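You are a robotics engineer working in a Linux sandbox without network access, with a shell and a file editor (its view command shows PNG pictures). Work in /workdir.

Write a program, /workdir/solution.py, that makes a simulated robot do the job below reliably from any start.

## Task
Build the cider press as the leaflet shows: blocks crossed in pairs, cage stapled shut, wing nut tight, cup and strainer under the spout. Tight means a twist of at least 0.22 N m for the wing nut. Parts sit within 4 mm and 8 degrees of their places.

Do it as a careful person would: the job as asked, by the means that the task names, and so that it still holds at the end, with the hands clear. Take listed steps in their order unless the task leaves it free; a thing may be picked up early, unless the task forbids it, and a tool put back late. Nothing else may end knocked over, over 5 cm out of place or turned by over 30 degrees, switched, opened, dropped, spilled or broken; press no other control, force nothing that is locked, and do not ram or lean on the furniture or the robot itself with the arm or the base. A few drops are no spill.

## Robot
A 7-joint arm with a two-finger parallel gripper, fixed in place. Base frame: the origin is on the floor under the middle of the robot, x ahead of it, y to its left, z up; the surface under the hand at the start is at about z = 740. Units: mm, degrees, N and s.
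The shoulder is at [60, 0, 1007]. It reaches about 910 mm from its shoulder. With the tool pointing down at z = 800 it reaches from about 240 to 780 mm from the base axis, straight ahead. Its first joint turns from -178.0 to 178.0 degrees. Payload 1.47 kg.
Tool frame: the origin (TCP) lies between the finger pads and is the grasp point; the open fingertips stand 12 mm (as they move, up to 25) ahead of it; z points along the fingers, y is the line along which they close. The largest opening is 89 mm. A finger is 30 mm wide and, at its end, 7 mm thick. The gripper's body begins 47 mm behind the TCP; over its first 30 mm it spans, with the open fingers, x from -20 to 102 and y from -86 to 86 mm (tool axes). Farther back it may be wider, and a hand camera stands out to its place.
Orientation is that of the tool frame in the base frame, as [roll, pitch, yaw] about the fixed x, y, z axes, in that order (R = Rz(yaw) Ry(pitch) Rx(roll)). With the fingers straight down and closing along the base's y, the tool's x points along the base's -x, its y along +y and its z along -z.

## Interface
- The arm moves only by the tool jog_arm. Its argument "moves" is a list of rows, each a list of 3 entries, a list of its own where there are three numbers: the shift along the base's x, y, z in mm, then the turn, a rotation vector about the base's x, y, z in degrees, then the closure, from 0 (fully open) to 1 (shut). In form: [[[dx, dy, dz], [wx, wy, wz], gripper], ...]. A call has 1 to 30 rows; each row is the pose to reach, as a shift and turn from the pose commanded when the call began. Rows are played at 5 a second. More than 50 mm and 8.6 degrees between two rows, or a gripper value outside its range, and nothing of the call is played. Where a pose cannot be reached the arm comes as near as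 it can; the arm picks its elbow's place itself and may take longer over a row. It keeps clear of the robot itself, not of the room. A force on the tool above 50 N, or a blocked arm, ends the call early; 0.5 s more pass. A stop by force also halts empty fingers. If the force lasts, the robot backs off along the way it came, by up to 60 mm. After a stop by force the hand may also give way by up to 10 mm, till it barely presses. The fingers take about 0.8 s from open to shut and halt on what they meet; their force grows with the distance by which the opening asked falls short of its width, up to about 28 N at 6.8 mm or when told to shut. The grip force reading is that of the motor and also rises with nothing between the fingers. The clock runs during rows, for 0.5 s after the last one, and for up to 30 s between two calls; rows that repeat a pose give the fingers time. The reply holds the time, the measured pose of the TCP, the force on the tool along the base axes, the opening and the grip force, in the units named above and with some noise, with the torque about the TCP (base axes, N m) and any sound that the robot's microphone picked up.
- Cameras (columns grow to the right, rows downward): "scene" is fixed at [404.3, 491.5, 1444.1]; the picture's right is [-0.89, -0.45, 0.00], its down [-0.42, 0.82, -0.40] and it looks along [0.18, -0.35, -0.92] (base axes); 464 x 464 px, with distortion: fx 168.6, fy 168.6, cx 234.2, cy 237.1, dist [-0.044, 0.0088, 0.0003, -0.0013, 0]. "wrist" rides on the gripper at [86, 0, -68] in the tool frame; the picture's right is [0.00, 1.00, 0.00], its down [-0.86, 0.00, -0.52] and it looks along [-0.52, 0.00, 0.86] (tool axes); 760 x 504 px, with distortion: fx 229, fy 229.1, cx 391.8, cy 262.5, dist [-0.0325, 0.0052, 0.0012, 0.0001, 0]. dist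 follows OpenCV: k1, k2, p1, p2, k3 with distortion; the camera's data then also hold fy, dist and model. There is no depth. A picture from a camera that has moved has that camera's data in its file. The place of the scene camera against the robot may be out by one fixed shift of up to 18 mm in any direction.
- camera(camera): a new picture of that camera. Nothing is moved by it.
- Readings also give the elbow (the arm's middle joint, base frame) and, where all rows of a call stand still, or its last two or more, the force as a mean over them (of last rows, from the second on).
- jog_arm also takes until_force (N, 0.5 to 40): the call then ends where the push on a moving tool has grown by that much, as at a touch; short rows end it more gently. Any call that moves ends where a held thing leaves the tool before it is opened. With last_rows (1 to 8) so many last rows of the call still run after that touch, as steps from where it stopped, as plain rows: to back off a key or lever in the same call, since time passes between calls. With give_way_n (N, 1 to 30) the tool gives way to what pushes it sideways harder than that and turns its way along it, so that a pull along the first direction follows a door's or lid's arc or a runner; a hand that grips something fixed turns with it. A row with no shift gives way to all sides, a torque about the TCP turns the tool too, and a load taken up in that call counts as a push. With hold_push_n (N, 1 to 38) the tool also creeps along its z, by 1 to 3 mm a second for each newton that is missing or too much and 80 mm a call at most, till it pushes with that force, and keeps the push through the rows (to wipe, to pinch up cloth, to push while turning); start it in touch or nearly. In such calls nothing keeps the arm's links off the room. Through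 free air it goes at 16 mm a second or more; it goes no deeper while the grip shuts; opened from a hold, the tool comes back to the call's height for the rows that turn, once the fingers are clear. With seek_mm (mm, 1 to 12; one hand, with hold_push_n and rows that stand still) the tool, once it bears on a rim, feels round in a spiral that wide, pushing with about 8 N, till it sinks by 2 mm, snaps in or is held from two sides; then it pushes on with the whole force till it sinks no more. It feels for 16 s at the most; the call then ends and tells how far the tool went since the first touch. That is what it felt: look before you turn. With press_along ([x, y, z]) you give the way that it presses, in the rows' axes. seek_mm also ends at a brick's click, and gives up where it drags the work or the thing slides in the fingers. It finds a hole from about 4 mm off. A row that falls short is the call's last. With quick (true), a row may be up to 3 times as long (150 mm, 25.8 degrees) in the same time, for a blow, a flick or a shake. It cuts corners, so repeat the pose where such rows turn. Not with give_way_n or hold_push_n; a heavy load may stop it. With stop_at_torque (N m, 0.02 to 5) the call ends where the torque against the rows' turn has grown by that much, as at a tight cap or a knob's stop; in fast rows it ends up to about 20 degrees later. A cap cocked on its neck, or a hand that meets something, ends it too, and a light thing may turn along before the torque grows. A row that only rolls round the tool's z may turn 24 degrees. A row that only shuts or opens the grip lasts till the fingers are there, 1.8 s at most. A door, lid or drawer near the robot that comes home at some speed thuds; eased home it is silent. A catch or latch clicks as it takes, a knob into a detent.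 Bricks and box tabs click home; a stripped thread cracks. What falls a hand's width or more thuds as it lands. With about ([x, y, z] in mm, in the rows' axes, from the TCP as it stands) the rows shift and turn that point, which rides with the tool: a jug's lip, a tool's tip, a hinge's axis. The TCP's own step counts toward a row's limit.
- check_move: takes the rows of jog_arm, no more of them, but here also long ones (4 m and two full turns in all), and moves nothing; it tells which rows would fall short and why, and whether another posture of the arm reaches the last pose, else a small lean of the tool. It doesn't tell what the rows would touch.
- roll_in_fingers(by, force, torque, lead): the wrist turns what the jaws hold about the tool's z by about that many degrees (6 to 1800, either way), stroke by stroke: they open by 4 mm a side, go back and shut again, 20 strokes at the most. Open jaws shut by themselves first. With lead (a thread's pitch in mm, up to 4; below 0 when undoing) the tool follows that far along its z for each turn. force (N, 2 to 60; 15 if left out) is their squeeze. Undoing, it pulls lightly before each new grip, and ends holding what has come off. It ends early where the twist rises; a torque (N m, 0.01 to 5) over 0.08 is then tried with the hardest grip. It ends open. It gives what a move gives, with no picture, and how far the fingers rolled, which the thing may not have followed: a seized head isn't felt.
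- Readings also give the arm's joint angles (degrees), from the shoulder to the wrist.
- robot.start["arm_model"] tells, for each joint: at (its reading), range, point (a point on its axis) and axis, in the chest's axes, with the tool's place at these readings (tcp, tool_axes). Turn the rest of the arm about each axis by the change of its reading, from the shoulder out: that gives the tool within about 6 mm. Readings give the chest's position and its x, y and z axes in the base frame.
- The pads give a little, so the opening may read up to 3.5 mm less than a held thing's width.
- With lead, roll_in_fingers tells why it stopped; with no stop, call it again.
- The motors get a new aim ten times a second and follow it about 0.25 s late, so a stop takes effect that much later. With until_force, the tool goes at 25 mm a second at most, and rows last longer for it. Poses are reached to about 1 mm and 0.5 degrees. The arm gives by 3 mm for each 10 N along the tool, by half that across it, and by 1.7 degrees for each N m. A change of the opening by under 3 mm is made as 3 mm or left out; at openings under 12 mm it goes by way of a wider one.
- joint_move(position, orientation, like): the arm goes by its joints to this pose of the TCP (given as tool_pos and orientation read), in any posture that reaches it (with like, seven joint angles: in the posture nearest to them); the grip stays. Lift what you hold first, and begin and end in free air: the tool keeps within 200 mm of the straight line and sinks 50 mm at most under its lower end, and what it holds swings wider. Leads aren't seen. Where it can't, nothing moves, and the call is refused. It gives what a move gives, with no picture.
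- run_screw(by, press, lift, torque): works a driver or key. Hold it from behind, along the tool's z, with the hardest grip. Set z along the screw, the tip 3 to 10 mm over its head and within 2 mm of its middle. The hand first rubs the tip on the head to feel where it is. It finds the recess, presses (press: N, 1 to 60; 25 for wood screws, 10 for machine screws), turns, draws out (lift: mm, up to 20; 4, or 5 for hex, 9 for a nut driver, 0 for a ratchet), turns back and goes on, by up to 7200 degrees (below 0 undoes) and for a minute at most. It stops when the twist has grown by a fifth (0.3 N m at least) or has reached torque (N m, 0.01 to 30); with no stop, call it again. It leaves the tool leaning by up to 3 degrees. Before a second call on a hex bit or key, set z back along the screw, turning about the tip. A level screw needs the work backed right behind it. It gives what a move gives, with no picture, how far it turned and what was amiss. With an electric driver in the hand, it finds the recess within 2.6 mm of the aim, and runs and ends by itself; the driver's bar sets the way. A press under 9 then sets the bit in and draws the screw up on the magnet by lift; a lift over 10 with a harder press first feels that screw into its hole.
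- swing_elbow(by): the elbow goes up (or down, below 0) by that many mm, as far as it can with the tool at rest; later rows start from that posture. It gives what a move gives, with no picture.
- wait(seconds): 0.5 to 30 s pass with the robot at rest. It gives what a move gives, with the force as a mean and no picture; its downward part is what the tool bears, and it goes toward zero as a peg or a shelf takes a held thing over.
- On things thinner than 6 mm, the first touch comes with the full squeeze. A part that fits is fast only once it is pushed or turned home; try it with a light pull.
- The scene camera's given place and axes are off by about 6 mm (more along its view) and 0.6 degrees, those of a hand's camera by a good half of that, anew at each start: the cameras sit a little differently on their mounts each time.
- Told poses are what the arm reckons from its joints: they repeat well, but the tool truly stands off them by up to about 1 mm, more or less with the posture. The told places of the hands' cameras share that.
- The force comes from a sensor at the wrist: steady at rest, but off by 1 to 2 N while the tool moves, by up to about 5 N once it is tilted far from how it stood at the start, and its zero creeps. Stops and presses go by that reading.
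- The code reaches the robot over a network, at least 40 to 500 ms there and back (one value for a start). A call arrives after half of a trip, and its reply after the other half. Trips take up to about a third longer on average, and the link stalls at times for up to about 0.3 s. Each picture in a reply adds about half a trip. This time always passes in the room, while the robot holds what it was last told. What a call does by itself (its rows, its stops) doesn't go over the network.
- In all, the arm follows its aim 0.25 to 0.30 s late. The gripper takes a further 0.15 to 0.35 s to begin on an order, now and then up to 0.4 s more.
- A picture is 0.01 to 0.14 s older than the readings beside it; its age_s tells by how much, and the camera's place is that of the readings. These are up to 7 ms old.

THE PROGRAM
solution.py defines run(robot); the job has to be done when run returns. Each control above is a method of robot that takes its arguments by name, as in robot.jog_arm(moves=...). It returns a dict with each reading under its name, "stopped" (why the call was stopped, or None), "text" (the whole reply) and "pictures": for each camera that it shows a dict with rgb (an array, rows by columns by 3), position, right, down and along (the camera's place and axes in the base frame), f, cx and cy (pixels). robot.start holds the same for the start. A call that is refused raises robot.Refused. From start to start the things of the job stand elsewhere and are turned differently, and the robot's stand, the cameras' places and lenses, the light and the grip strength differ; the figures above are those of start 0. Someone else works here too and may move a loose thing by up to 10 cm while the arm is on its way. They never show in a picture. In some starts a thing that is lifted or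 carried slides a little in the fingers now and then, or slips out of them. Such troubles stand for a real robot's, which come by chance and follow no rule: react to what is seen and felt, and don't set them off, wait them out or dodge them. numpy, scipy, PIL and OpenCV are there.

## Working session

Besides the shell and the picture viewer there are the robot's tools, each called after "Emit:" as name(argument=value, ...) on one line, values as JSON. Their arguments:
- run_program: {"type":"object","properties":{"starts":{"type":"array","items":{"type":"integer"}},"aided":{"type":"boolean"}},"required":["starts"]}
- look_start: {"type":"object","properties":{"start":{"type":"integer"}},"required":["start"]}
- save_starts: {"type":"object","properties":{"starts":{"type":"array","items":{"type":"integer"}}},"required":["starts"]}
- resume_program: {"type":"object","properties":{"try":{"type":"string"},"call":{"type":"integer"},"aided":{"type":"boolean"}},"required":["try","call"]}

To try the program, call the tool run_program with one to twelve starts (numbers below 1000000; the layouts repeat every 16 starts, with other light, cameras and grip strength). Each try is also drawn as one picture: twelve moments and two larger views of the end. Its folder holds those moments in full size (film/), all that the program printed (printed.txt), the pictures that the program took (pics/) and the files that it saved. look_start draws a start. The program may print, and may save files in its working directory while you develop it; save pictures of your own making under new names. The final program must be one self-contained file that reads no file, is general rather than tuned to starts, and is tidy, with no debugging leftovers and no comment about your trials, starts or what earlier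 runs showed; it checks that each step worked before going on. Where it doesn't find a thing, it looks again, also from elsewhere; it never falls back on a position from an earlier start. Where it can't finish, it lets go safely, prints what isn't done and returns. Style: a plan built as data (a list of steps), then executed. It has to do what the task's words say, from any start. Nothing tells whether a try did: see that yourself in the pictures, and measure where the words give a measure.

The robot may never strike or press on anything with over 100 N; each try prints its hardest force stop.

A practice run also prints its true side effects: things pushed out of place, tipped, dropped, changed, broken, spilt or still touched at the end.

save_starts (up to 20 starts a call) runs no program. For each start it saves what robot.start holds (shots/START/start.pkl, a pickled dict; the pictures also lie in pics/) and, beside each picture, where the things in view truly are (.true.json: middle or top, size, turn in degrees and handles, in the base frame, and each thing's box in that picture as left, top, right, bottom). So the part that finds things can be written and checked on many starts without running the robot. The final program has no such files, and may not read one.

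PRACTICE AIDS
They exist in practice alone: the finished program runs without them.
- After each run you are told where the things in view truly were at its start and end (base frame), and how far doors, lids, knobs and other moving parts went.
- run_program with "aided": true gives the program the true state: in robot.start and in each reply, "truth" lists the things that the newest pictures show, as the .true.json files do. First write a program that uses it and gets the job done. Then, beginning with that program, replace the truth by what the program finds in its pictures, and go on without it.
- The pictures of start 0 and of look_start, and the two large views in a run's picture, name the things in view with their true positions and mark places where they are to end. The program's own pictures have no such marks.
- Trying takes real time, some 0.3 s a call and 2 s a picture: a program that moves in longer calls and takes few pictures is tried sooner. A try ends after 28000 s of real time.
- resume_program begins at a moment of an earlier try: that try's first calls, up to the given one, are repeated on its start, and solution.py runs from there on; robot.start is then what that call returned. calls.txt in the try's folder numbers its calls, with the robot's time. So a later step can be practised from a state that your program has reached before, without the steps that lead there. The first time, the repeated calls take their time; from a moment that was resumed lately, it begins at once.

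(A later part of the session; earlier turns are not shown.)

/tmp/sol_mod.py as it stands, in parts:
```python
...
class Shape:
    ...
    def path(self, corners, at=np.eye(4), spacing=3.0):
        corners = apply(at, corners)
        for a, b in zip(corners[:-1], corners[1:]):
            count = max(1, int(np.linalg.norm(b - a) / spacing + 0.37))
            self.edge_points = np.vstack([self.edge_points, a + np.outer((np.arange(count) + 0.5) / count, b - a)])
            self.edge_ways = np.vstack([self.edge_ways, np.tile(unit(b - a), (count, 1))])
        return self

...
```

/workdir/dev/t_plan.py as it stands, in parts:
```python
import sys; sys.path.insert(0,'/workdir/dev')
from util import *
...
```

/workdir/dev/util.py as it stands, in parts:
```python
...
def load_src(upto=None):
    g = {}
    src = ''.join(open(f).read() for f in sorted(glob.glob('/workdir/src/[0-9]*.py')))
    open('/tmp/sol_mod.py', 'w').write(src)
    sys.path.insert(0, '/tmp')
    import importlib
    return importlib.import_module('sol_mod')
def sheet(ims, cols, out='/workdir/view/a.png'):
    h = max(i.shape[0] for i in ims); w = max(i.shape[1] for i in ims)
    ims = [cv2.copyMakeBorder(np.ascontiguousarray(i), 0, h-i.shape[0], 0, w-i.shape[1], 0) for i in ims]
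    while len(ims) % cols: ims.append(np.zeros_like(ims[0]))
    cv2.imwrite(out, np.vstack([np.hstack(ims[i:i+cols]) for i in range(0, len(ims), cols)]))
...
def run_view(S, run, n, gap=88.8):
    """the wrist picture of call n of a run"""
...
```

Emit:
run_program(starts=[17,18,19,21,22,23,24,25,10,12,13,14])

```text
start 17: the program ran to its end; ended at 1355 s after 696 calls; force stops 0; side effects: none; picture: runs/016_start17/film.png
truly, at the start (base frame, mm): drain disc middle [272.0, 129.0, 752.0], turned -13.0 degrees; half-moon board middle [279.0, 286.0, 753.0], turned -88.0 degrees; half-moon board middle [463.0, 490.0, 753.0], turned 130.0 degrees; press block middle [482.0, 367.0, 750.0], turned -26.0 degrees; press block middle [294.0, 508.0, 750.0], turned -2.0 degrees; press block middle [276.0, 412.0, 750.0], turned -179.0 degrees; press block middle [519.0, 147.0, 750.0], turned -18.0 degrees; press block middle [706.0, 310.0, 750.0], turned -3.0 degrees; press block middle [707.0, 161.0, 750.0], turned -166.0 degrees; cage half middle [583.0, -61.0, 787.0], turned 7.0 degrees; cage half middle [343.0, -310.0, 787.0], turned 81.0 degrees; cage staple middle [398.0, -522.0, 746.0], turned -135.0 degrees; cage staple middle [565.0, -389.0, 746.0], turned 120.0 degrees; red pressure plate middle [527.0, -581.0, 749.0], turned 40.0 degrees; thrust washer middle [297.0, -582.0, 750.0], turned -121.0 degrees; juice cup middle [255.0, -135.0, 767.0], turned 142.0 degrees
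truly, at the end (base frame, mm): half-moon board middle [411.0, -94.0, 867.0], turned -90.0 degrees; press block middle [410.0, -89.0, 910.0], turned -2.0 degrees; press block middle [412.0, -32.0, 910.0], turned -1.0 degrees; press block middle [438.0, -61.0, 930.0], turned -92.0 degrees; press block middle [382.0, -59.0, 930.0], turned 88.0 degrees; cage half middle [410.0, -18.0, 891.0], turned 90.0 degrees; cage half middle [409.0, -101.0, 891.0], turned -90.0 degrees; cage staple middle [500.0, -59.0, 926.0], turned 88.0 degrees; cage staple middle [319.0, -59.0, 926.0], turned -92.0 degrees; red pressure plate middle [409.0, -61.0, 948.0], turned 8.0 degrees; thrust washer middle [410.0, -61.0, 960.0], turned -114.0 degrees; juice cup middle [410.0, -203.0, 783.0], turned -90.0 degrees; juice strainer middle [410.0, -192.0, 810.0], turned 45.0 degrees; wing nut middle [410.0, -60.0, 980.0], turned 39.0 degrees; staple holder middle [530.0, -470.0, 756.0], turned -90.0 degrees
half-moon board 2: it slipped out of the fingers
half-moon board 2: the grip on the half-moon board failed
the wing nut is tight, 0.1 mm from the height that the leaflet gives it
the cider press is built

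start 18: the program ran to its end; ended at 1231 s after 649 calls; force stops 0; side effects: none; picture: runs/016_start18/film.png
truly, at the start (base frame, mm): drain disc middle [299.0, 283.0, 752.0], turned -154.0 degrees; half-moon board middle [494.0, 277.0, 753.0], turned 46.0 degrees; half-moon board middle [674.0, 545.0, 753.0], turned -151.0 degrees; press block middle [341.0, 470.0, 750.0], turned -89.0 degrees; press block middle [285.0, 547.0, 750.0], turned 83.0 degrees; press block middle [469.0, 466.0, 750.0], turned 153.0 degrees; press block middle [373.0, 656.0, 750.0], turned 32.0 degrees; press block middle [479.0, 567.0, 750.0], turned 4.0 degrees; press block middle [633.0, 378.0, 750.0], turned -175.0 degrees; cage half middle [683.0, 264.0, 787.0], turned 76.0 degrees; cage half middle [528.0, -160.0, 787.0], turned 109.0 degrees; cage staple middle [650.0, 35.0, 746.0], turned 141.0 degrees; cage staple middle [471.0, -403.0, 746.0], turned -178.0 degrees; red pressure plate middle [359.0, -312.0, 749.0], turned -178.0 degrees; thrust washer middle [389.0, -448.0, 750.0], turned -68.0 degrees; juice cup middle [319.0, 41.0, 767.0], turned 15.0 degrees
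truly, at the end (base frame, mm): half-moon board middle [460.0, 55.0, 867.0], turned -91.0 degrees; press block middle [461.0, 118.0, 910.0], turned 180.0 degrees; press block middle [488.0, 90.0, 930.0], turned 90.0 degrees; press block middle [431.0, 90.0, 930.0], turned -90.0 degrees; press block middle [460.0, 62.0, 910.0], turned 179.0 degrees; cage half middle [460.0, 49.0, 891.0], turned -90.0 degrees; cage half middle [459.0, 131.0, 891.0], turned 90.0 degrees; cage staple middle [369.0, 91.0, 926.0], turned 92.0 degrees; cage staple middle [550.0, 90.0, 926.0], turned 92.0 degrees; red pressure plate middle [460.0, 90.0, 949.0], turned -178.0 degrees; thrust washer middle [460.0, 89.0, 960.0], turned -69.0 degrees; juice cup middle [460.0, -53.0, 783.0], turned -90.0 degrees; juice strainer middle [460.0, -42.0, 810.0], turned -96.0 degrees; wing nut middle [460.0, 90.0, 980.0], turned 53.0 degrees; staple holder middle [580.0, -320.0, 756.0], turned -90.0 degrees
half-moon board 2: the grip on the half-moon board failed
block 5: the grip on the block failed
the wing nut is tight, -0.2 mm from the height that the leaflet gives it
the cider press is built

start 19: the program ran to its end; ended at 1089 s after 613 calls; force stops 0; side effects: none; picture: runs/016_start19/film.png
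truly, at the start (base frame, mm): drain disc middle [293.0, 224.0, 752.0], turned 19.0 degrees; half-moon board middle [283.0, 392.0, 753.0], turned -94.0 degrees; half-moon board middle [471.0, 368.0, 753.0], turned 130.0 degrees; press block middle [247.0, 520.0, 750.0], turned -108.0 degrees; press block middle [303.0, 613.0, 750.0], turned -89.0 degrees; press block middle [345.0, 498.0, 750.0], turned -37.0 degrees; press block middle [591.0, 557.0, 750.0], turned 32.0 degrees; press block middle [503.0, 560.0, 750.0], turned -85.0 degrees; press block middle [687.0, 392.0, 750.0], turned 100.0 degrees; cage half middle [662.0, 185.0, 787.0], turned -25.0 degrees; cage half middle [494.0, -190.0, 787.0], turned -69.0 degrees; cage staple middle [238.0, -500.0, 746.0], turned 26.0 degrees; cage staple middle [421.0, -491.0, 746.0], turned 108.0 degrees; red pressure plate middle [402.0, -354.0, 749.0], turned 103.0 degrees; thrust washer middle [243.0, -435.0, 750.0], turned -119.0 degrees; juice cup middle [309.0, -224.0, 767.0], turned -138.0 degrees
truly, at the end (base frame, mm): half-moon board middle [411.0, 7.0, 867.0], turned -88.0 degrees; press block middle [410.0, 68.0, 910.0], turned 180.0 degrees; press block middle [438.0, 39.0, 930.0], turned 90.0 degrees; press block middle [410.0, 12.0, 910.0], turned 180.0 degrees; press block middle [382.0, 40.0, 930.0], turned 90.0 degrees; cage half middle [411.0, -2.0, 891.0], turned -90.0 degrees; cage half middle [410.0, 81.0, 891.0], turned 90.0 degrees; cage staple middle [502.0, 39.0, 926.0], turned 89.0 degrees; cage staple middle [319.0, 39.0, 926.0], turned 92.0 degrees; red pressure plate middle [410.0, 40.0, 949.0], turned 103.0 degrees; thrust washer middle [410.0, 39.0, 960.0], turned -113.0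 degrees; juice cup middle [410.0, -103.0, 783.0], turned -90.0 degrees; juice strainer middle [410.0, -92.0, 810.0], turned 84.0 degrees; wing nut middle [410.0, 40.0, 980.0], turned -132.0 degrees; staple holder middle [530.0, -370.0, 756.0], turned -90.0 degrees
half-moon board 2: the half-moon board isn't where it was seen
the wing nut is tight, -1.3 mm from the height that the leaflet gives it
the cider press is built

start 21: the program ran to its end; ended at 1642 s after 904 calls; force stops 0; side effects: none; picture: runs/016_start21/film.png
truly, at the start (base frame, mm): drain disc middle [331.0, 29.0, 752.0], turned -87.0 degrees; half-moon board middle [347.0, 158.0, 753.0], turned -86.0 degrees; half-moon board middle [547.0, 174.0, 753.0], turned -90.0 degrees; press block middle [320.0, 281.0, 750.0], turned -141.0 degrees; press block middle [370.0, 373.0, 750.0], turned 13.0 degrees; press block middle [536.0, 95.0, 750.0], turned 172.0 degrees; press block middle [789.0, 85.0, 750.0], turned 28.0 degrees; press block middle [516.0, 274.0, 750.0], turned -73.0 degrees; press block middle [660.0, 368.0, 750.0], turned 107.0 degrees; cage half middle [661.0, -63.0, 787.0], turned 101.0 degrees; cage half middle [610.0, -253.0, 787.0], turned 155.0 degrees; cage staple middle [327.0, -442.0, 746.0], turned -2.0 degrees; cage staple middle [491.0, -663.0, 746.0], turned -25.0 degrees; red pressure plate middle [345.0, -540.0, 749.0], turned -115.0 degrees; thrust washer middle [455.0, -581.0, 750.0], turned -105.0 degrees; juice cup middle [518.0, -488.0, 767.0], turned -81.0 degrees
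truly, at the end (base frame, mm): drain disc middle [460.0, -211.0, 856.0], turned -178.0 degrees; half-moon board middle [461.0, -244.0, 867.0], turned -90.0 degrees; half-moon board middle [460.0, -176.0, 867.0], turned 89.0 degrees; press block middle [460.0, -238.0, 910.0], turned -180.0 degrees; press block middle [488.0, -211.0, 890.0], turned -90.0 degrees; press block middle [432.0, -209.0, 890.0], turned -90.0 degrees; press block middle [488.0, -210.0, 930.0], turned -90.0 degrees; press block middle [460.0, -182.0, 910.0], turned 180.0 degrees; press block middle [432.0, -209.0, 930.0], turned -90.0 degrees; cage half middle [463.0, -168.0, 891.0], turned 90.0 degrees; cage half middle [462.0, -250.0, 891.0], turned -90.0 degrees; cage staple middle [372.0, -209.0, 926.0], turned -92.0 degrees; cage staple middle [554.0, -209.0, 926.0], turned 88.0 degrees; red pressure plate middle [459.0, -209.0, 949.0], turned 157.0 degrees; thrust washer middle [460.0, -211.0, 960.0], turned -114.0 degrees; juice strainer middle [460.0, -343.0, 810.0], turned -44.0 degrees
drain disc: the drain disc isn't where it was seen
cage half 2: the cage half doesn't go into its place
the cage half doesn't go into its place
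the cage half doesn't go into its place
staple 1: the staple doesn't go into its place
staple 1: the staple isn't where it was seen
staple 1: there is no safe grip on the staple
staple 1: the grip on the staple failed
pressure plate: it slipped out of the fingers
the wing nut is tight, -0.9 mm from the height that the leaflet gives it
the cider press is built

start 22: the program ran to its end; ended at 865 s after 535 calls; force stops 0; side effects: none; picture: runs/016_start22/film.png
truly, at the start (base frame, mm): drain disc middle [356.0, 100.0, 752.0], turned -17.0 degrees; half-moon board middle [490.0, 450.0, 753.0], turned 85.0 degrees; half-moon board middle [335.0, 284.0, 753.0], turned -163.0 degrees; press block middle [290.0, 434.0, 750.0], turned 75.0 degrees; press block middle [370.0, 475.0, 750.0], turned -87.0 degrees; press block middle [525.0, 326.0, 750.0], turned 165.0 degrees; press block middle [568.0, 168.0, 750.0], turned 162.0 degrees; press block middle [629.0, 470.0, 750.0], turned -82.0 degrees; press block middle [699.0, 198.0, 750.0], turned -172.0 degrees; cage half middle [628.0, 15.0, 787.0], turned -109.0 degrees; cage half middle [510.0, -352.0, 787.0], turned -90.0 degrees; cage staple middle [338.0, -449.0, 746.0], turned 124.0 degrees; cage staple middle [316.0, -692.0, 746.0], turned -132.0 degrees; red pressure plate middle [447.0, -479.0, 749.0], turned -83.0 degrees; thrust washer middle [366.0, -616.0, 750.0], turned -53.0 degrees; juice cup middle [306.0, -273.0, 767.0], turned 0.0 degrees
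truly, at the end (base frame, mm): drain disc middle [461.0, -110.0, 856.0], turned -82.0 degrees; half-moon board middle [463.0, -146.0, 867.0], turned -90.0 degrees; half-moon board middle [461.0, -76.0, 867.0], turned 91.0 degrees; press block middle [488.0, -110.0, 890.0], turned -90.0 degrees; press block middle [459.0, -139.0, 910.0], turned 180.0 degrees; press block middle [461.0, -82.0, 910.0], turned 180.0 degrees; press block middle [432.0, -112.0, 890.0], turned 91.0 degrees; press block middle [488.0, -110.0, 930.0], turned 90.0 degrees; press block middle [432.0, -110.0, 930.0], turned 90.0 degrees; cage half middle [460.0, -70.0, 891.0], turned 90.0 degrees; cage half middle [459.0, -152.0, 891.0], turned -90.0 degrees; cage staple middle [338.0, -449.0, 746.0], turned 124.0 degrees; cage staple middle [316.0, -692.0, 746.0], turned -132.0 degrees; red pressure plate middle [447.0, -479.0, 749.0], turned -83.0 degrees; thrust washer middle [366.0, -616.0, 750.0], turned -53.0 degrees; juice cup middle [306.0, -273.0, 767.0], turned 0.0 degrees
staple 1: no staple rest is to be found
staple 1: no staple rest is to be found
staple 1: no staple rest is to be found
staple 1: no staple rest is to be found
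staple 1: no staple rest is to be found
staple 1: no staple rest is to be found
staple 1: no staple rest is to be found
staple 1: no staple rest is to be found
staple 1: no staple rest is to be found
staple 1: no staple rest is to be found
staple 1: no staple rest is to be found
staple 1: no staple rest is to be found
staple 1: no staple rest is to be found
staple 1: no staple rest is to be found
not done: staple 1, staple 2, pressure plate, washer, wing nut, wing nut tight, cup, strainer

start 23: the program ran to its end; ended at 1460 s after 643 calls; force stops 0; side effects: none; picture: runs/016_start23/film.png
truly, at the start (base frame, mm): drain disc middle [266.0, 214.0, 752.0], turned 120.0 degrees; half-moon board middle [312.0, 388.0, 753.0], turned -74.0 degrees; half-moon board middle [730.0, 509.0, 753.0], turned 49.0 degrees; press block middle [462.0, 346.0, 750.0], turned -11.0 degrees; press block middle [223.0, 504.0, 750.0], turned -90.0 degrees; press block middle [441.0, 209.0, 750.0], turned -3.0 degrees; press block middle [301.0, 607.0, 750.0], turned -78.0 degrees; press block middle [578.0, 580.0, 750.0], turned -121.0 degrees; press block middle [702.0, 270.0, 750.0], turned 133.0 degrees; cage half middle [629.0, 83.0, 787.0], turned -10.0 degrees; cage half middle [455.0, -199.0, 787.0], turned 82.0 degrees; cage staple middle [382.0, -447.0, 746.0], turned -173.0 degrees; cage staple middle [552.0, -103.0, 746.0], turned 143.0 degrees; red pressure plate middle [412.0, -317.0, 749.0], turned -81.0 degrees; thrust washer middle [228.0, -466.0, 750.0], turned -81.0 degrees; juice cup middle [263.0, -43.0, 767.0], turned 77.0 degrees
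truly, at the end (base frame, mm): half-moon board middle [412.0, 74.0, 867.0], turned 91.0 degrees; half-moon board middle [412.0, 7.0, 867.0], turned -90.0 degrees; press block middle [412.0, 68.0, 910.0], turned 1.0 degrees; press block middle [412.0, 11.0, 910.0], turned 0.0 degrees; press block middle [439.0, 40.0, 930.0], turned -90.0 degrees; press block middle [383.0, 39.0, 930.0], turned -90.0 degrees; cage half middle [413.0, -2.0, 891.0], turned -91.0 degrees; cage half middle [413.0, 82.0, 891.0], turned 90.0 degrees; cage staple middle [322.0, 40.0, 926.0], turned 90.0 degrees; cage staple middle [504.0, 40.0, 926.0], turned 89.0 degrees; red pressure plate middle [410.0, 40.0, 949.0], turned -80.0 degrees; thrust washer middle [410.0, 40.0, 960.0], turned -80.0 degrees; juice cup middle [410.0, -104.0, 783.0], turned -90.0 degrees; juice strainer middle [410.0, -92.0, 810.0], turned -92.0 degrees; wing nut middle [410.0, 40.0, 980.0], turned -128.0 degrees; staple holder middle [530.0, -370.0, 756.0], turned -90.0 degrees
the wing nut is tight, -0.3 mm from the height that the leaflet gives it
the cider press is built

start 24: the program ran to its end; ended at 1259 s after 602 calls; force stops 0; side effects: none; picture: runs/016_start24/film.png
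truly, at the start (base frame, mm): drain disc middle [332.0, 183.0, 752.0], turned -93.0 degrees; half-moon board middle [350.0, 306.0, 753.0], turned -90.0 degrees; half-moon board middle [525.0, 257.0, 753.0], turned -94.0 degrees; press block middle [306.0, 399.0, 750.0], turned -179.0 degrees; press block middle [375.0, 492.0, 750.0], turned -105.0 degrees; press block middle [636.0, 436.0, 750.0], turned 84.0 degrees; press block middle [496.0, 476.0, 750.0], turned -45.0 degrees; press block middle [796.0, 154.0, 750.0], turned -147.0 degrees; press block middle [535.0, 380.0, 750.0], turned 178.0 degrees; cage half middle [534.0, 130.0, 787.0], turned 76.0 degrees; cage half middle [633.0, -54.0, 787.0], turned 24.0 degrees; cage staple middle [437.0, -563.0, 746.0], turned 9.0 degrees; cage staple middle [533.0, -352.0, 746.0], turned -107.0 degrees; red pressure plate middle [329.0, -409.0, 749.0], turned 97.0 degrees; thrust washer middle [313.0, -525.0, 750.0], turned -59.0 degrees; juice cup middle [342.0, -270.0, 767.0], turned 79.0 degrees
truly, at the end (base frame, mm): half-moon board middle [462.0, -95.0, 867.0], turned -91.0 degrees; press block middle [431.0, -60.0, 930.0], turned -90.0 degrees; press block middle [460.0, -88.0, 910.0], turned 0.0 degrees; press block middle [488.0, -60.0, 930.0], turned 89.0 degrees; press block middle [460.0, -32.0, 910.0], turned 180.0 degrees; cage half middle [460.0, -19.0, 891.0], turned 90.0 degrees; cage half middle [461.0, -102.0, 891.0], turned -90.0 degrees; cage staple middle [369.0, -60.0, 926.0], turned -89.0 degrees; cage staple middle [551.0, -60.0, 926.0], turned -89.0 degrees; red pressure plate middle [460.0, -60.0, 949.0], turned 97.0 degrees; thrust washer middle [459.0, -61.0, 960.0], turned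 -61.0 degrees; juice cup middle [460.0, -204.0, 783.0], turned -90.0 degrees; juice strainer middle [459.0, -192.0, 810.0], turned -5.0 degrees; wing nut middle [460.0, -60.0, 980.0], turned -130.0 degrees; staple holder middle [580.0, -470.0, 756.0], turned -90.0 degrees
the wing nut is tight, -0.9 mm from the height that the leaflet gives it
the cider press is built

start 25: the program ran to its end; ended at 1167 s after 687 calls; force stops 0; side effects: none; picture: runs/016_start25/film.png
truly, at the start (base frame, mm): drain disc middle [353.0, 153.0, 752.0], turned 94.0 degrees; half-moon board middle [373.0, 320.0, 753.0], turned -178.0 degrees; half-moon board middle [646.0, 386.0, 753.0], turned -84.0 degrees; press block middle [478.0, 308.0, 750.0], turned 133.0 degrees; press block middle [455.0, 433.0, 750.0], turned -104.0 degrees; press block middle [731.0, 512.0, 750.0], turned 163.0 degrees; press block middle [303.0, 382.0, 750.0], turned -96.0 degrees; press block middle [469.0, 562.0, 750.0], turned 87.0 degrees; press block middle [520.0, 172.0, 750.0], turned -167.0 degrees; cage half middle [755.0, 32.0, 787.0], turned -167.0 degrees; cage half middle [593.0, -299.0, 787.0], turned -90.0 degrees; cage staple middle [375.0, -433.0, 746.0], turned 58.0 degrees; cage staple middle [434.0, -293.0, 746.0], turned 77.0 degrees; red pressure plate middle [660.0, -526.0, 749.0], turned 83.0 degrees; thrust washer middle [490.0, -399.0, 750.0], turned -122.0 degrees; juice cup middle [663.0, -187.0, 767.0], turned -10.0 degrees
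truly, at the end (base frame, mm): half-moon board middle [509.0, -44.0, 867.0], turned -90.0 degrees; press block middle [510.0, 18.0, 910.0], turned 180.0 degrees; press block middle [510.0, -38.0, 910.0], turned -180.0 degrees; press block middle [538.0, -11.0, 930.0], turned 90.0 degrees; press block middle [482.0, -10.0, 890.0], turned -90.0 degrees; press block middle [482.0, -11.0, 930.0], turned 91.0 degrees; press block middle [539.0, -10.0, 890.0], turned -90.0 degrees; cage half middle [510.0, -51.0, 891.0], turned -91.0 degrees; cage half middle [511.0, 31.0, 891.0], turned 91.0 degrees; cage staple middle [654.0, -421.0, 768.0], turned 90.0 degrees; cage staple middle [570.0, 293.0, 746.0], turned -60.0 degrees; red pressure plate middle [660.0, -526.0, 749.0], turned 83.0 degrees; thrust washer middle [490.0, -399.0, 750.0], turned -122.0 degrees; juice cup middle [663.0, -187.0, 767.0], turned -10.0 degrees; juice strainer middle [354.0, -596.0, 748.0], turned 0.0 degrees; wing nut middle [384.0, -179.0, 758.0], turned -76.0 degrees
block 3: it slipped out of the fingers
block 6: the block isn't where it was seen
staple 1: the staple doesn't go into its place
staple 1: the staple isn't where it was seen
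staple 1: the grip on the staple failed
staple 1: it slipped out of the fingers
staple 1: the staple isn't to be found
staple 1: the staple isn't to be found
staple 1: the arm was held up on its way down
staple 1: the staple has slid too far in the fingers
staple 1: the staple doesn't go into its place
staple 1: the staple isn't to be found
not done: staple 1, staple 2, pressure plate, washer, wing nut, wing nut tight, cup, strainer

start 10: the program ran to its end; ended at 1344 s after 764 calls; force stops 0; side effects: none; picture: runs/016_start10/film.png
truly, at the start (base frame, mm): drain disc middle [278.0, 384.0, 752.0], turned -94.0 degrees; half-moon board middle [358.0, 519.0, 753.0], turned -93.0 degrees; half-moon board middle [520.0, 482.0, 753.0], turned 92.0 degrees; press block middle [316.0, 646.0, 750.0], turned -41.0 degrees; press block middle [217.0, 685.0, 750.0], turned -102.0 degrees; press block middle [240.0, 537.0, 750.0], turned 81.0 degrees; press block middle [406.0, 637.0, 750.0], turned 81.0 degrees; press block middle [572.0, 618.0, 750.0], turned -92.0 degrees; press block middle [660.0, 524.0, 750.0], turned 120.0 degrees; cage half middle [485.0, 326.0, 787.0], turned 76.0 degrees; cage half middle [602.0, 114.0, 787.0], turned -45.0 degrees; cage staple middle [368.0, -340.0, 746.0], turned -53.0 degrees; cage staple middle [515.0, -390.0, 746.0], turned 47.0 degrees; red pressure plate middle [320.0, -210.0, 749.0], turned 152.0 degrees; thrust washer middle [302.0, -317.0, 750.0], turned -93.0 degrees; juice cup middle [254.0, 113.0, 767.0], turned 179.0 degrees
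truly, at the end (base frame, mm): half-moon board middle [411.0, 174.0, 867.0], turned 90.0 degrees; half-moon board middle [411.0, 106.0, 867.0], turned -90.0 degrees; press block middle [410.0, 168.0, 910.0], turned 180.0 degrees; press block middle [410.0, 111.0, 910.0], turned 0.0 degrees; press block middle [438.0, 140.0, 930.0], turned -90.0 degrees; press block middle [382.0, 139.0, 930.0], turned -90.0 degrees; cage half middle [410.0, 182.0, 891.0], turned 90.0 degrees; cage half middle [410.0, 99.0, 891.0], turned -90.0 degrees; cage staple middle [502.0, 141.0, 926.0], turned 90.0 degrees; cage staple middle [320.0, 140.0, 926.0], turned 90.0 degrees; red pressure plate middle [410.0, 140.0, 949.0], turned 97.0 degrees; thrust washer middle [410.0, 139.0, 960.0], turned -64.0 degrees; juice cup middle [254.0, 113.0, 767.0], turned 179.0 degrees; juice strainer middle [223.0, 29.0, 748.0], turned 165.0 degrees; wing nut middle [555.0, -11.0, 754.0], turned -92.0 degrees; washer peg middle [302.0, -317.0, 748.0], turned -93.0 degrees
block 2: it slipped out of the fingers
pressure plate: it slipped out of the fingers
wing nut: it slipped out of the fingers
wing nut: the wing nut isn't to be found
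wing nut: the wing nut isn't to be found
wing nut: the wing nut isn't to be found
wing nut: the wing nut isn't to be found
wing nut: the wing nut isn't to be found
wing nut: the wing nut isn't to be found
wing nut: the wing nut isn't to be found
wing nut: the wing nut isn't to be found
wing nut: the wing nut isn't to be found
wing nut: the wing nut isn't to be found
wing nut: the wing nut isn't to be found
wing nut: the wing nut isn't to be found
wing nut: the wing nut isn't to be found
not done: wing nut, wing nut tight, cup, strainer

start 12: the program ran to its end; ended at 888 s after 498 calls; force stops 0; side effects: none; picture: runs/016_start12/film.png
truly, at the start (base frame, mm): drain disc middle [321.0, 447.0, 752.0], turned -47.0 degrees; half-moon board middle [183.0, 409.0, 753.0], turned 45.0 degrees; half-moon board middle [336.0, 765.0, 753.0], turned -14.0 degrees; press block middle [-3.0, 571.0, 750.0], turned 100.0 degrees; press block middle [192.0, 587.0, 750.0], turned -50.0 degrees; press block middle [259.0, 627.0, 750.0], turned -92.0 degrees; press block middle [44.0, 683.0, 750.0], turned 87.0 degrees; press block middle [507.0, 594.0, 750.0], turned -142.0 degrees; press block middle [140.0, 811.0, 750.0], turned 91.0 degrees; cage half middle [575.0, 468.0, 787.0], turned -58.0 degrees; cage half middle [654.0, 216.0, 787.0], turned -24.0 degrees; cage staple middle [700.0, -38.0, 746.0], turned -97.0 degrees; cage staple middle [640.0, 364.0, 746.0], turned -122.0 degrees; red pressure plate middle [887.0, -166.0, 749.0], turned -66.0 degrees; thrust washer middle [661.0, -141.0, 750.0], turned -48.0 degrees; juice cup middle [728.0, 95.0, 767.0], turned 119.0 degrees
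truly, at the end (base frame, mm): drain disc middle [474.0, 318.0, 856.0], turned -107.0 degrees; half-moon board middle [451.0, 343.0, 867.0], turned 136.0 degrees; half-moon board middle [498.0, 295.0, 867.0], turned -45.0 degrees; press block middle [494.0, 338.0, 890.0], turned 135.0 degrees; press block middle [455.0, 299.0, 890.0], turned 134.0 degrees; press block middle [454.0, 339.0, 910.0], turned -135.0 degrees; press block middle [494.0, 298.0, 910.0], turned 45.0 degrees; press block middle [454.0, 299.0, 930.0], turned 135.0 degrees; press block middle [493.0, 339.0, 930.0], turned 135.0 degrees; cage half middle [503.0, 289.0, 891.0], turned -45.0 degrees; cage half middle [445.0, 347.0, 891.0], turned 135.0 degrees; cage staple middle [539.0, 383.0, 926.0], turned 134.0 degrees; cage staple middle [640.0, 364.0, 746.0], turned -122.0 degrees; red pressure plate middle [887.0, -166.0, 749.0], turned -66.0 degrees; thrust washer middle [661.0, -141.0, 750.0], turned -48.0 degrees; juice cup middle [728.0, 95.0, 767.0], turned 119.0 degrees
block 6: the block has slid too far in the fingers
block 6: the grip on the block failed
block 6: the block isn't where it was seen
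block 6: the block isn't where it was seen
block 6: the block isn't where it was seen
staple 1: the staple is off its place
staple 1: the staple isn't where it was seen
staple 2: there is no safe grip on the staple
staple 2: there is no safe grip on the staple
staple 2: there is no safe grip on the staple
staple 2: there is no safe grip on the staple
staple 2: there is no safe grip on the staple
staple 2: there is no safe grip on the staple
staple 2: there is no safe grip on the staple
staple 2: there is no safe grip on the staple
staple 2: there is no safe grip on the staple
staple 2: there is no safe grip on the staple
staple 2: there is no safe grip on the staple
staple 2: there is no safe grip on the staple
staple 2: there is no safe grip on the staple
staple 2: there is no safe grip on the staple
not done: staple 2, pressure plate, washer, wing nut, wing nut tight, cup, strainer

start 13: the program ran to its end; ended at 1366 s after 689 calls; force stops 0; side effects: none; picture: runs/016_start13/film.png
truly, at the start (base frame, mm): drain disc middle [250.0, 214.0, 752.0], turned 111.0 degrees; half-moon board middle [285.0, 417.0, 753.0], turned 101.0 degrees; half-moon board middle [422.0, 254.0, 753.0], turned 147.0 degrees; press block middle [264.0, 534.0, 750.0], turned 72.0 degrees; press block middle [445.0, 383.0, 750.0], turned 24.0 degrees; press block middle [415.0, 545.0, 750.0], turned -127.0 degrees; press block middle [562.0, 369.0, 750.0], turned 43.0 degrees; press block middle [655.0, 606.0, 750.0], turned -82.0 degrees; press block middle [581.0, 622.0, 750.0], turned 124.0 degrees; cage half middle [562.0, 132.0, 787.0], turned -178.0 degrees; cage half middle [499.0, -220.0, 787.0], turned -89.0 degrees; cage staple middle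 [268.0, -383.0, 746.0], turned -40.0 degrees; cage staple middle [531.0, -463.0, 746.0], turned 78.0 degrees; red pressure plate middle [367.0, -388.0, 749.0], turned 79.0 degrees; thrust washer middle [254.0, -463.0, 750.0], turned -119.0 degrees; juice cup middle [320.0, -174.0, 767.0], turned 148.0 degrees
truly, at the end (base frame, mm): half-moon board middle [411.0, 6.0, 867.0], turned -89.0 degrees; press block middle [410.0, 68.0, 910.0], turned 1.0 degrees; press block middle [382.0, 39.0, 930.0], turned -90.0 degrees; press block middle [411.0, 11.0, 910.0], turned 1.0 degrees; press block middle [438.0, 41.0, 930.0], turned 91.0 degrees; cage half middle [410.0, -1.0, 891.0], turned -90.0 degrees; cage half middle [410.0, 82.0, 891.0], turned 90.0 degrees; cage staple middle [500.0, 41.0, 926.0], turned 88.0 degrees; cage staple middle [318.0, 39.0, 926.0], turned 88.0 degrees; red pressure plate middle [410.0, 39.0, 949.0], turned 78.0 degrees; thrust washer middle [410.0, 39.0, 960.0], turned -113.0 degrees; juice cup middle [410.0, -103.0, 783.0], turned -90.0 degrees; juice strainer middle [410.0, -92.0, 810.0], turned 92.0 degrees; wing nut middle [410.0, 40.0, 980.0], turned 71.0 degrees; staple holder middle [529.0, -370.0, 756.0], turned -90.0 degrees
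the wing nut is tight, -0.3 mm from the height that the leaflet gives it
the cider press is built

start 14: the program ran to its end; ended at 1204 s after 620 calls; force stops 0; side effects: none; picture: runs/016_start14/film.png
truly, at the start (base frame, mm): drain disc middle [352.0, 159.0, 752.0], turned -81.0 degrees; half-moon board middle [286.0, 303.0, 753.0], turned -83.0 degrees; half-moon board middle [568.0, 359.0, 753.0], turned 88.0 degrees; press block middle [432.0, 305.0, 750.0], turned 72.0 degrees; press block middle [352.0, 493.0, 750.0], turned 99.0 degrees; press block middle [257.0, 419.0, 750.0], turned -150.0 degrees; press block middle [433.0, 469.0, 750.0], turned 100.0 degrees; press block middle [662.0, 112.0, 750.0], turned -9.0 degrees; press block middle [723.0, 355.0, 750.0], turned -160.0 degrees; cage half middle [600.0, -78.0, 787.0], turned 23.0 degrees; cage half middle [388.0, -312.0, 787.0], turned -79.0 degrees; cage staple middle [537.0, -542.0, 746.0], turned -2.0 degrees; cage staple middle [419.0, -638.0, 746.0], turned 161.0 degrees; red pressure plate middle [398.0, -498.0, 749.0], turned 82.0 degrees; thrust washer middle [277.0, -560.0, 750.0], turned -61.0 degrees; juice cup middle [235.0, -83.0, 767.0], turned -166.0 degrees
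truly, at the end (base frame, mm): drain disc middle [410.0, -61.0, 856.0], turned -140.0 degrees; half-moon board middle [410.0, -27.0, 867.0], turned 91.0 degrees; half-moon board middle [411.0, -94.0, 867.0], turned -90.0 degrees; press block middle [437.0, -59.0, 890.0], turned -90.0 degrees; press block middle [409.0, -33.0, 910.0], turned 0.0 degrees; press block middle [382.0, -62.0, 890.0], turned 90.0 degrees; press block middle [410.0, -89.0, 910.0], turned 1.0 degrees; press block middle [383.0, -60.0, 930.0], turned -90.0 degrees; press block middle [438.0, -61.0, 930.0], turned 90.0 degrees; cage half middle [409.0, -18.0, 891.0], turned 90.0 degrees; cage half middle [355.0, -276.0, 785.0], turned -169.0 degrees; cage staple middle [537.0, -542.0, 746.0], turned -2.0 degrees; cage staple middle [419.0, -638.0, 746.0], turned 161.0 degrees; red pressure plate middle [398.0, -498.0, 749.0], turned 82.0 degrees; thrust washer middle [277.0, -560.0, 750.0], turned -61.0 degrees; juice cup middle [235.0, -83.0, 767.0], turned -166.0 degrees
half-moon board 2: the half-moon board isn't where it was seen
cage half 1: it slipped out of the fingers
cage half 1: the cage half isn't to be found
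cage half 1: the cage half isn't to be found
cage half 2: the cage half isn't to be found
cage half 2: the cage half isn't to be found
cage half 2: the cage half isn't to be found
cage half 2: the cage half isn't to be found
cage half 2: the cage half isn't to be found
cage half 2: the cage half isn't to be found
cage half 2: the cage half isn't to be found
cage half 2: the cage half isn't to be found
cage half 2: the cage half isn't to be found
cage half 2: the cage half isn't to be found
cage half 2: the cage half isn't to be found
cage half 2: the cage half isn't to be found
cage half 2: the cage half isn't to be found
cage half 2: the cage half isn't to be found
not done: cage half 2, staple 1, staple 2, pressure plate, washer, wing nut, wing nut tight, cup, strainer
```

```bash
cd /workdir
grep -B8 -A6 "slipped" runs/016_start14/log.txt | cut -c1-200; grep -A14 "STEP wing nut" runs/016_start10/log.txt | cut -c1-200; ls runs/016_start14/pics | tail -3;  ls runs/016_start14/k*
```

```text
[233]    locate block [0.1 0.1 0.1] [ 0.   0.  -0.1] sup 0.96
[234]   placed off [ 0.4 -0.4  0.1] [-0.  -0.  -0.2]
[234] STEP cage half 1 t=528 real=1107
[236]  take cage half [ 380.5 -271.6  739.8] -79 lean -12 -> -12 skew 0 w 11.4 cost 3.6 
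[240]    jog_arm {'until_force': 10} [ 395.3 -344.4  882.1] F [-0.7 -0.8 -0.4] gap 33.9 
[241]    locate cage half [-0.1  0.   0.3] [0.  0.  0.1] sup 0.78
[242]    jog_arm {'until_force': 8} [ 395.8 -344.8  836.1] F [-0.5 -0.9 -0.5] gap 33.9 
[245]    jog_arm  [ 396.2 -344.6 1094.6] F [-0.6 -0.7 -0.5] gap 0.0 stopped in row 7: the held thing left the tool; the commanded pose is now the measured one heard: thud
[245] SETBACK in take : it slipped out of the fingers
[252]  survey
[268] SETBACK in find_again : the cage half isn't to be found
[274]  survey
[290] SETBACK in find_again : the cage half isn't to be found
[292]  take cage half [562.8 -94.1 739.4] 23 lean -12 -> -12 skew 0 w 11.4 cost 3.2 
[296]    jog_arm {'until_force': 10} [630.2 -63.4 880.9] F [-0.6 -1.1 -0.3] gap 32.6 
[466] STEP wing nut t=945 real=1964
[468]  take wing nut [ 411.5 -460.   740. ] 65 lean 0 -> 0 skew 0 w 29.6 cost 0.0 
[472]    jog_arm {'until_force': 10} [ 410.1 -460.8  812.4] F [-0.2  0.1  0.1] gap 51.6 
[473]    locate wing nut [ 0.1 -0.  -0.4] [0.  0.  0.2] sup 0.75
[474]    jog_arm {'until_force': 8} [ 410.3 -460.5  767.1] F [-0.2  0.1 -0.1] gap 51.6 
[477]   gap 30.0 of 29.6
[478]    joint_move  [ 506.2 -162.2 1095.9] F [ 4.3 10.5  3.2] gap 0.0 the held thing left the tool; the commanded pose is now the measured one heard: thud
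[478] SETBACK in travel : it slipped out of the fingers
[484]  survey
[500] SETBACK in find_again : the wing nut isn't to be found
[506]  survey
[522] SETBACK in find_again : the wing nut isn't to be found
[528]  survey
[544] SETBACK in find_again : the wing nut isn't to be found
[550]  survey
673_wrist.png
675_wrist.json
675_wrist.png
runs/016_start14/k079_loc.pkl
runs/016_start14/k082_upd.pkl
```

```bash
cd /workdir && cat > dev/pics.py <<'EOF'
# usage: pics.py run n1 n2 ... : the wrist pictures of these calls
import sys; sys.path.insert(0,'/workdir/dev')
from util import *
S=load_src(); ims=[]
for a in sys.argv[1:]:
    if '_start' in a: run=a; continue
    im=np.ascontiguousarray(run_view(S,run,int(a)).rgb[...,::-1]); cv2.putText(im,run+' '+a,(4,16),0,0.5,(0,0,255),2); ims.append(im)
sheet(ims,2)
EOF
grep camera runs/016_start14/calls.txt | awk '$1>245 && $1<256'; grep camera runs/016_start10/calls.txt | awk '$1>477 && $1<488'; python3 dev/pics.py 016_start14 248 250 016_start10 480 482
```

```text
248 560.8 s camera
250 564.1 s camera
252 567.6 s camera
254 570.8 s camera
480 972.9 s camera
482 975.5 s camera
484 978.0 s camera
486 980.3 s camera
```

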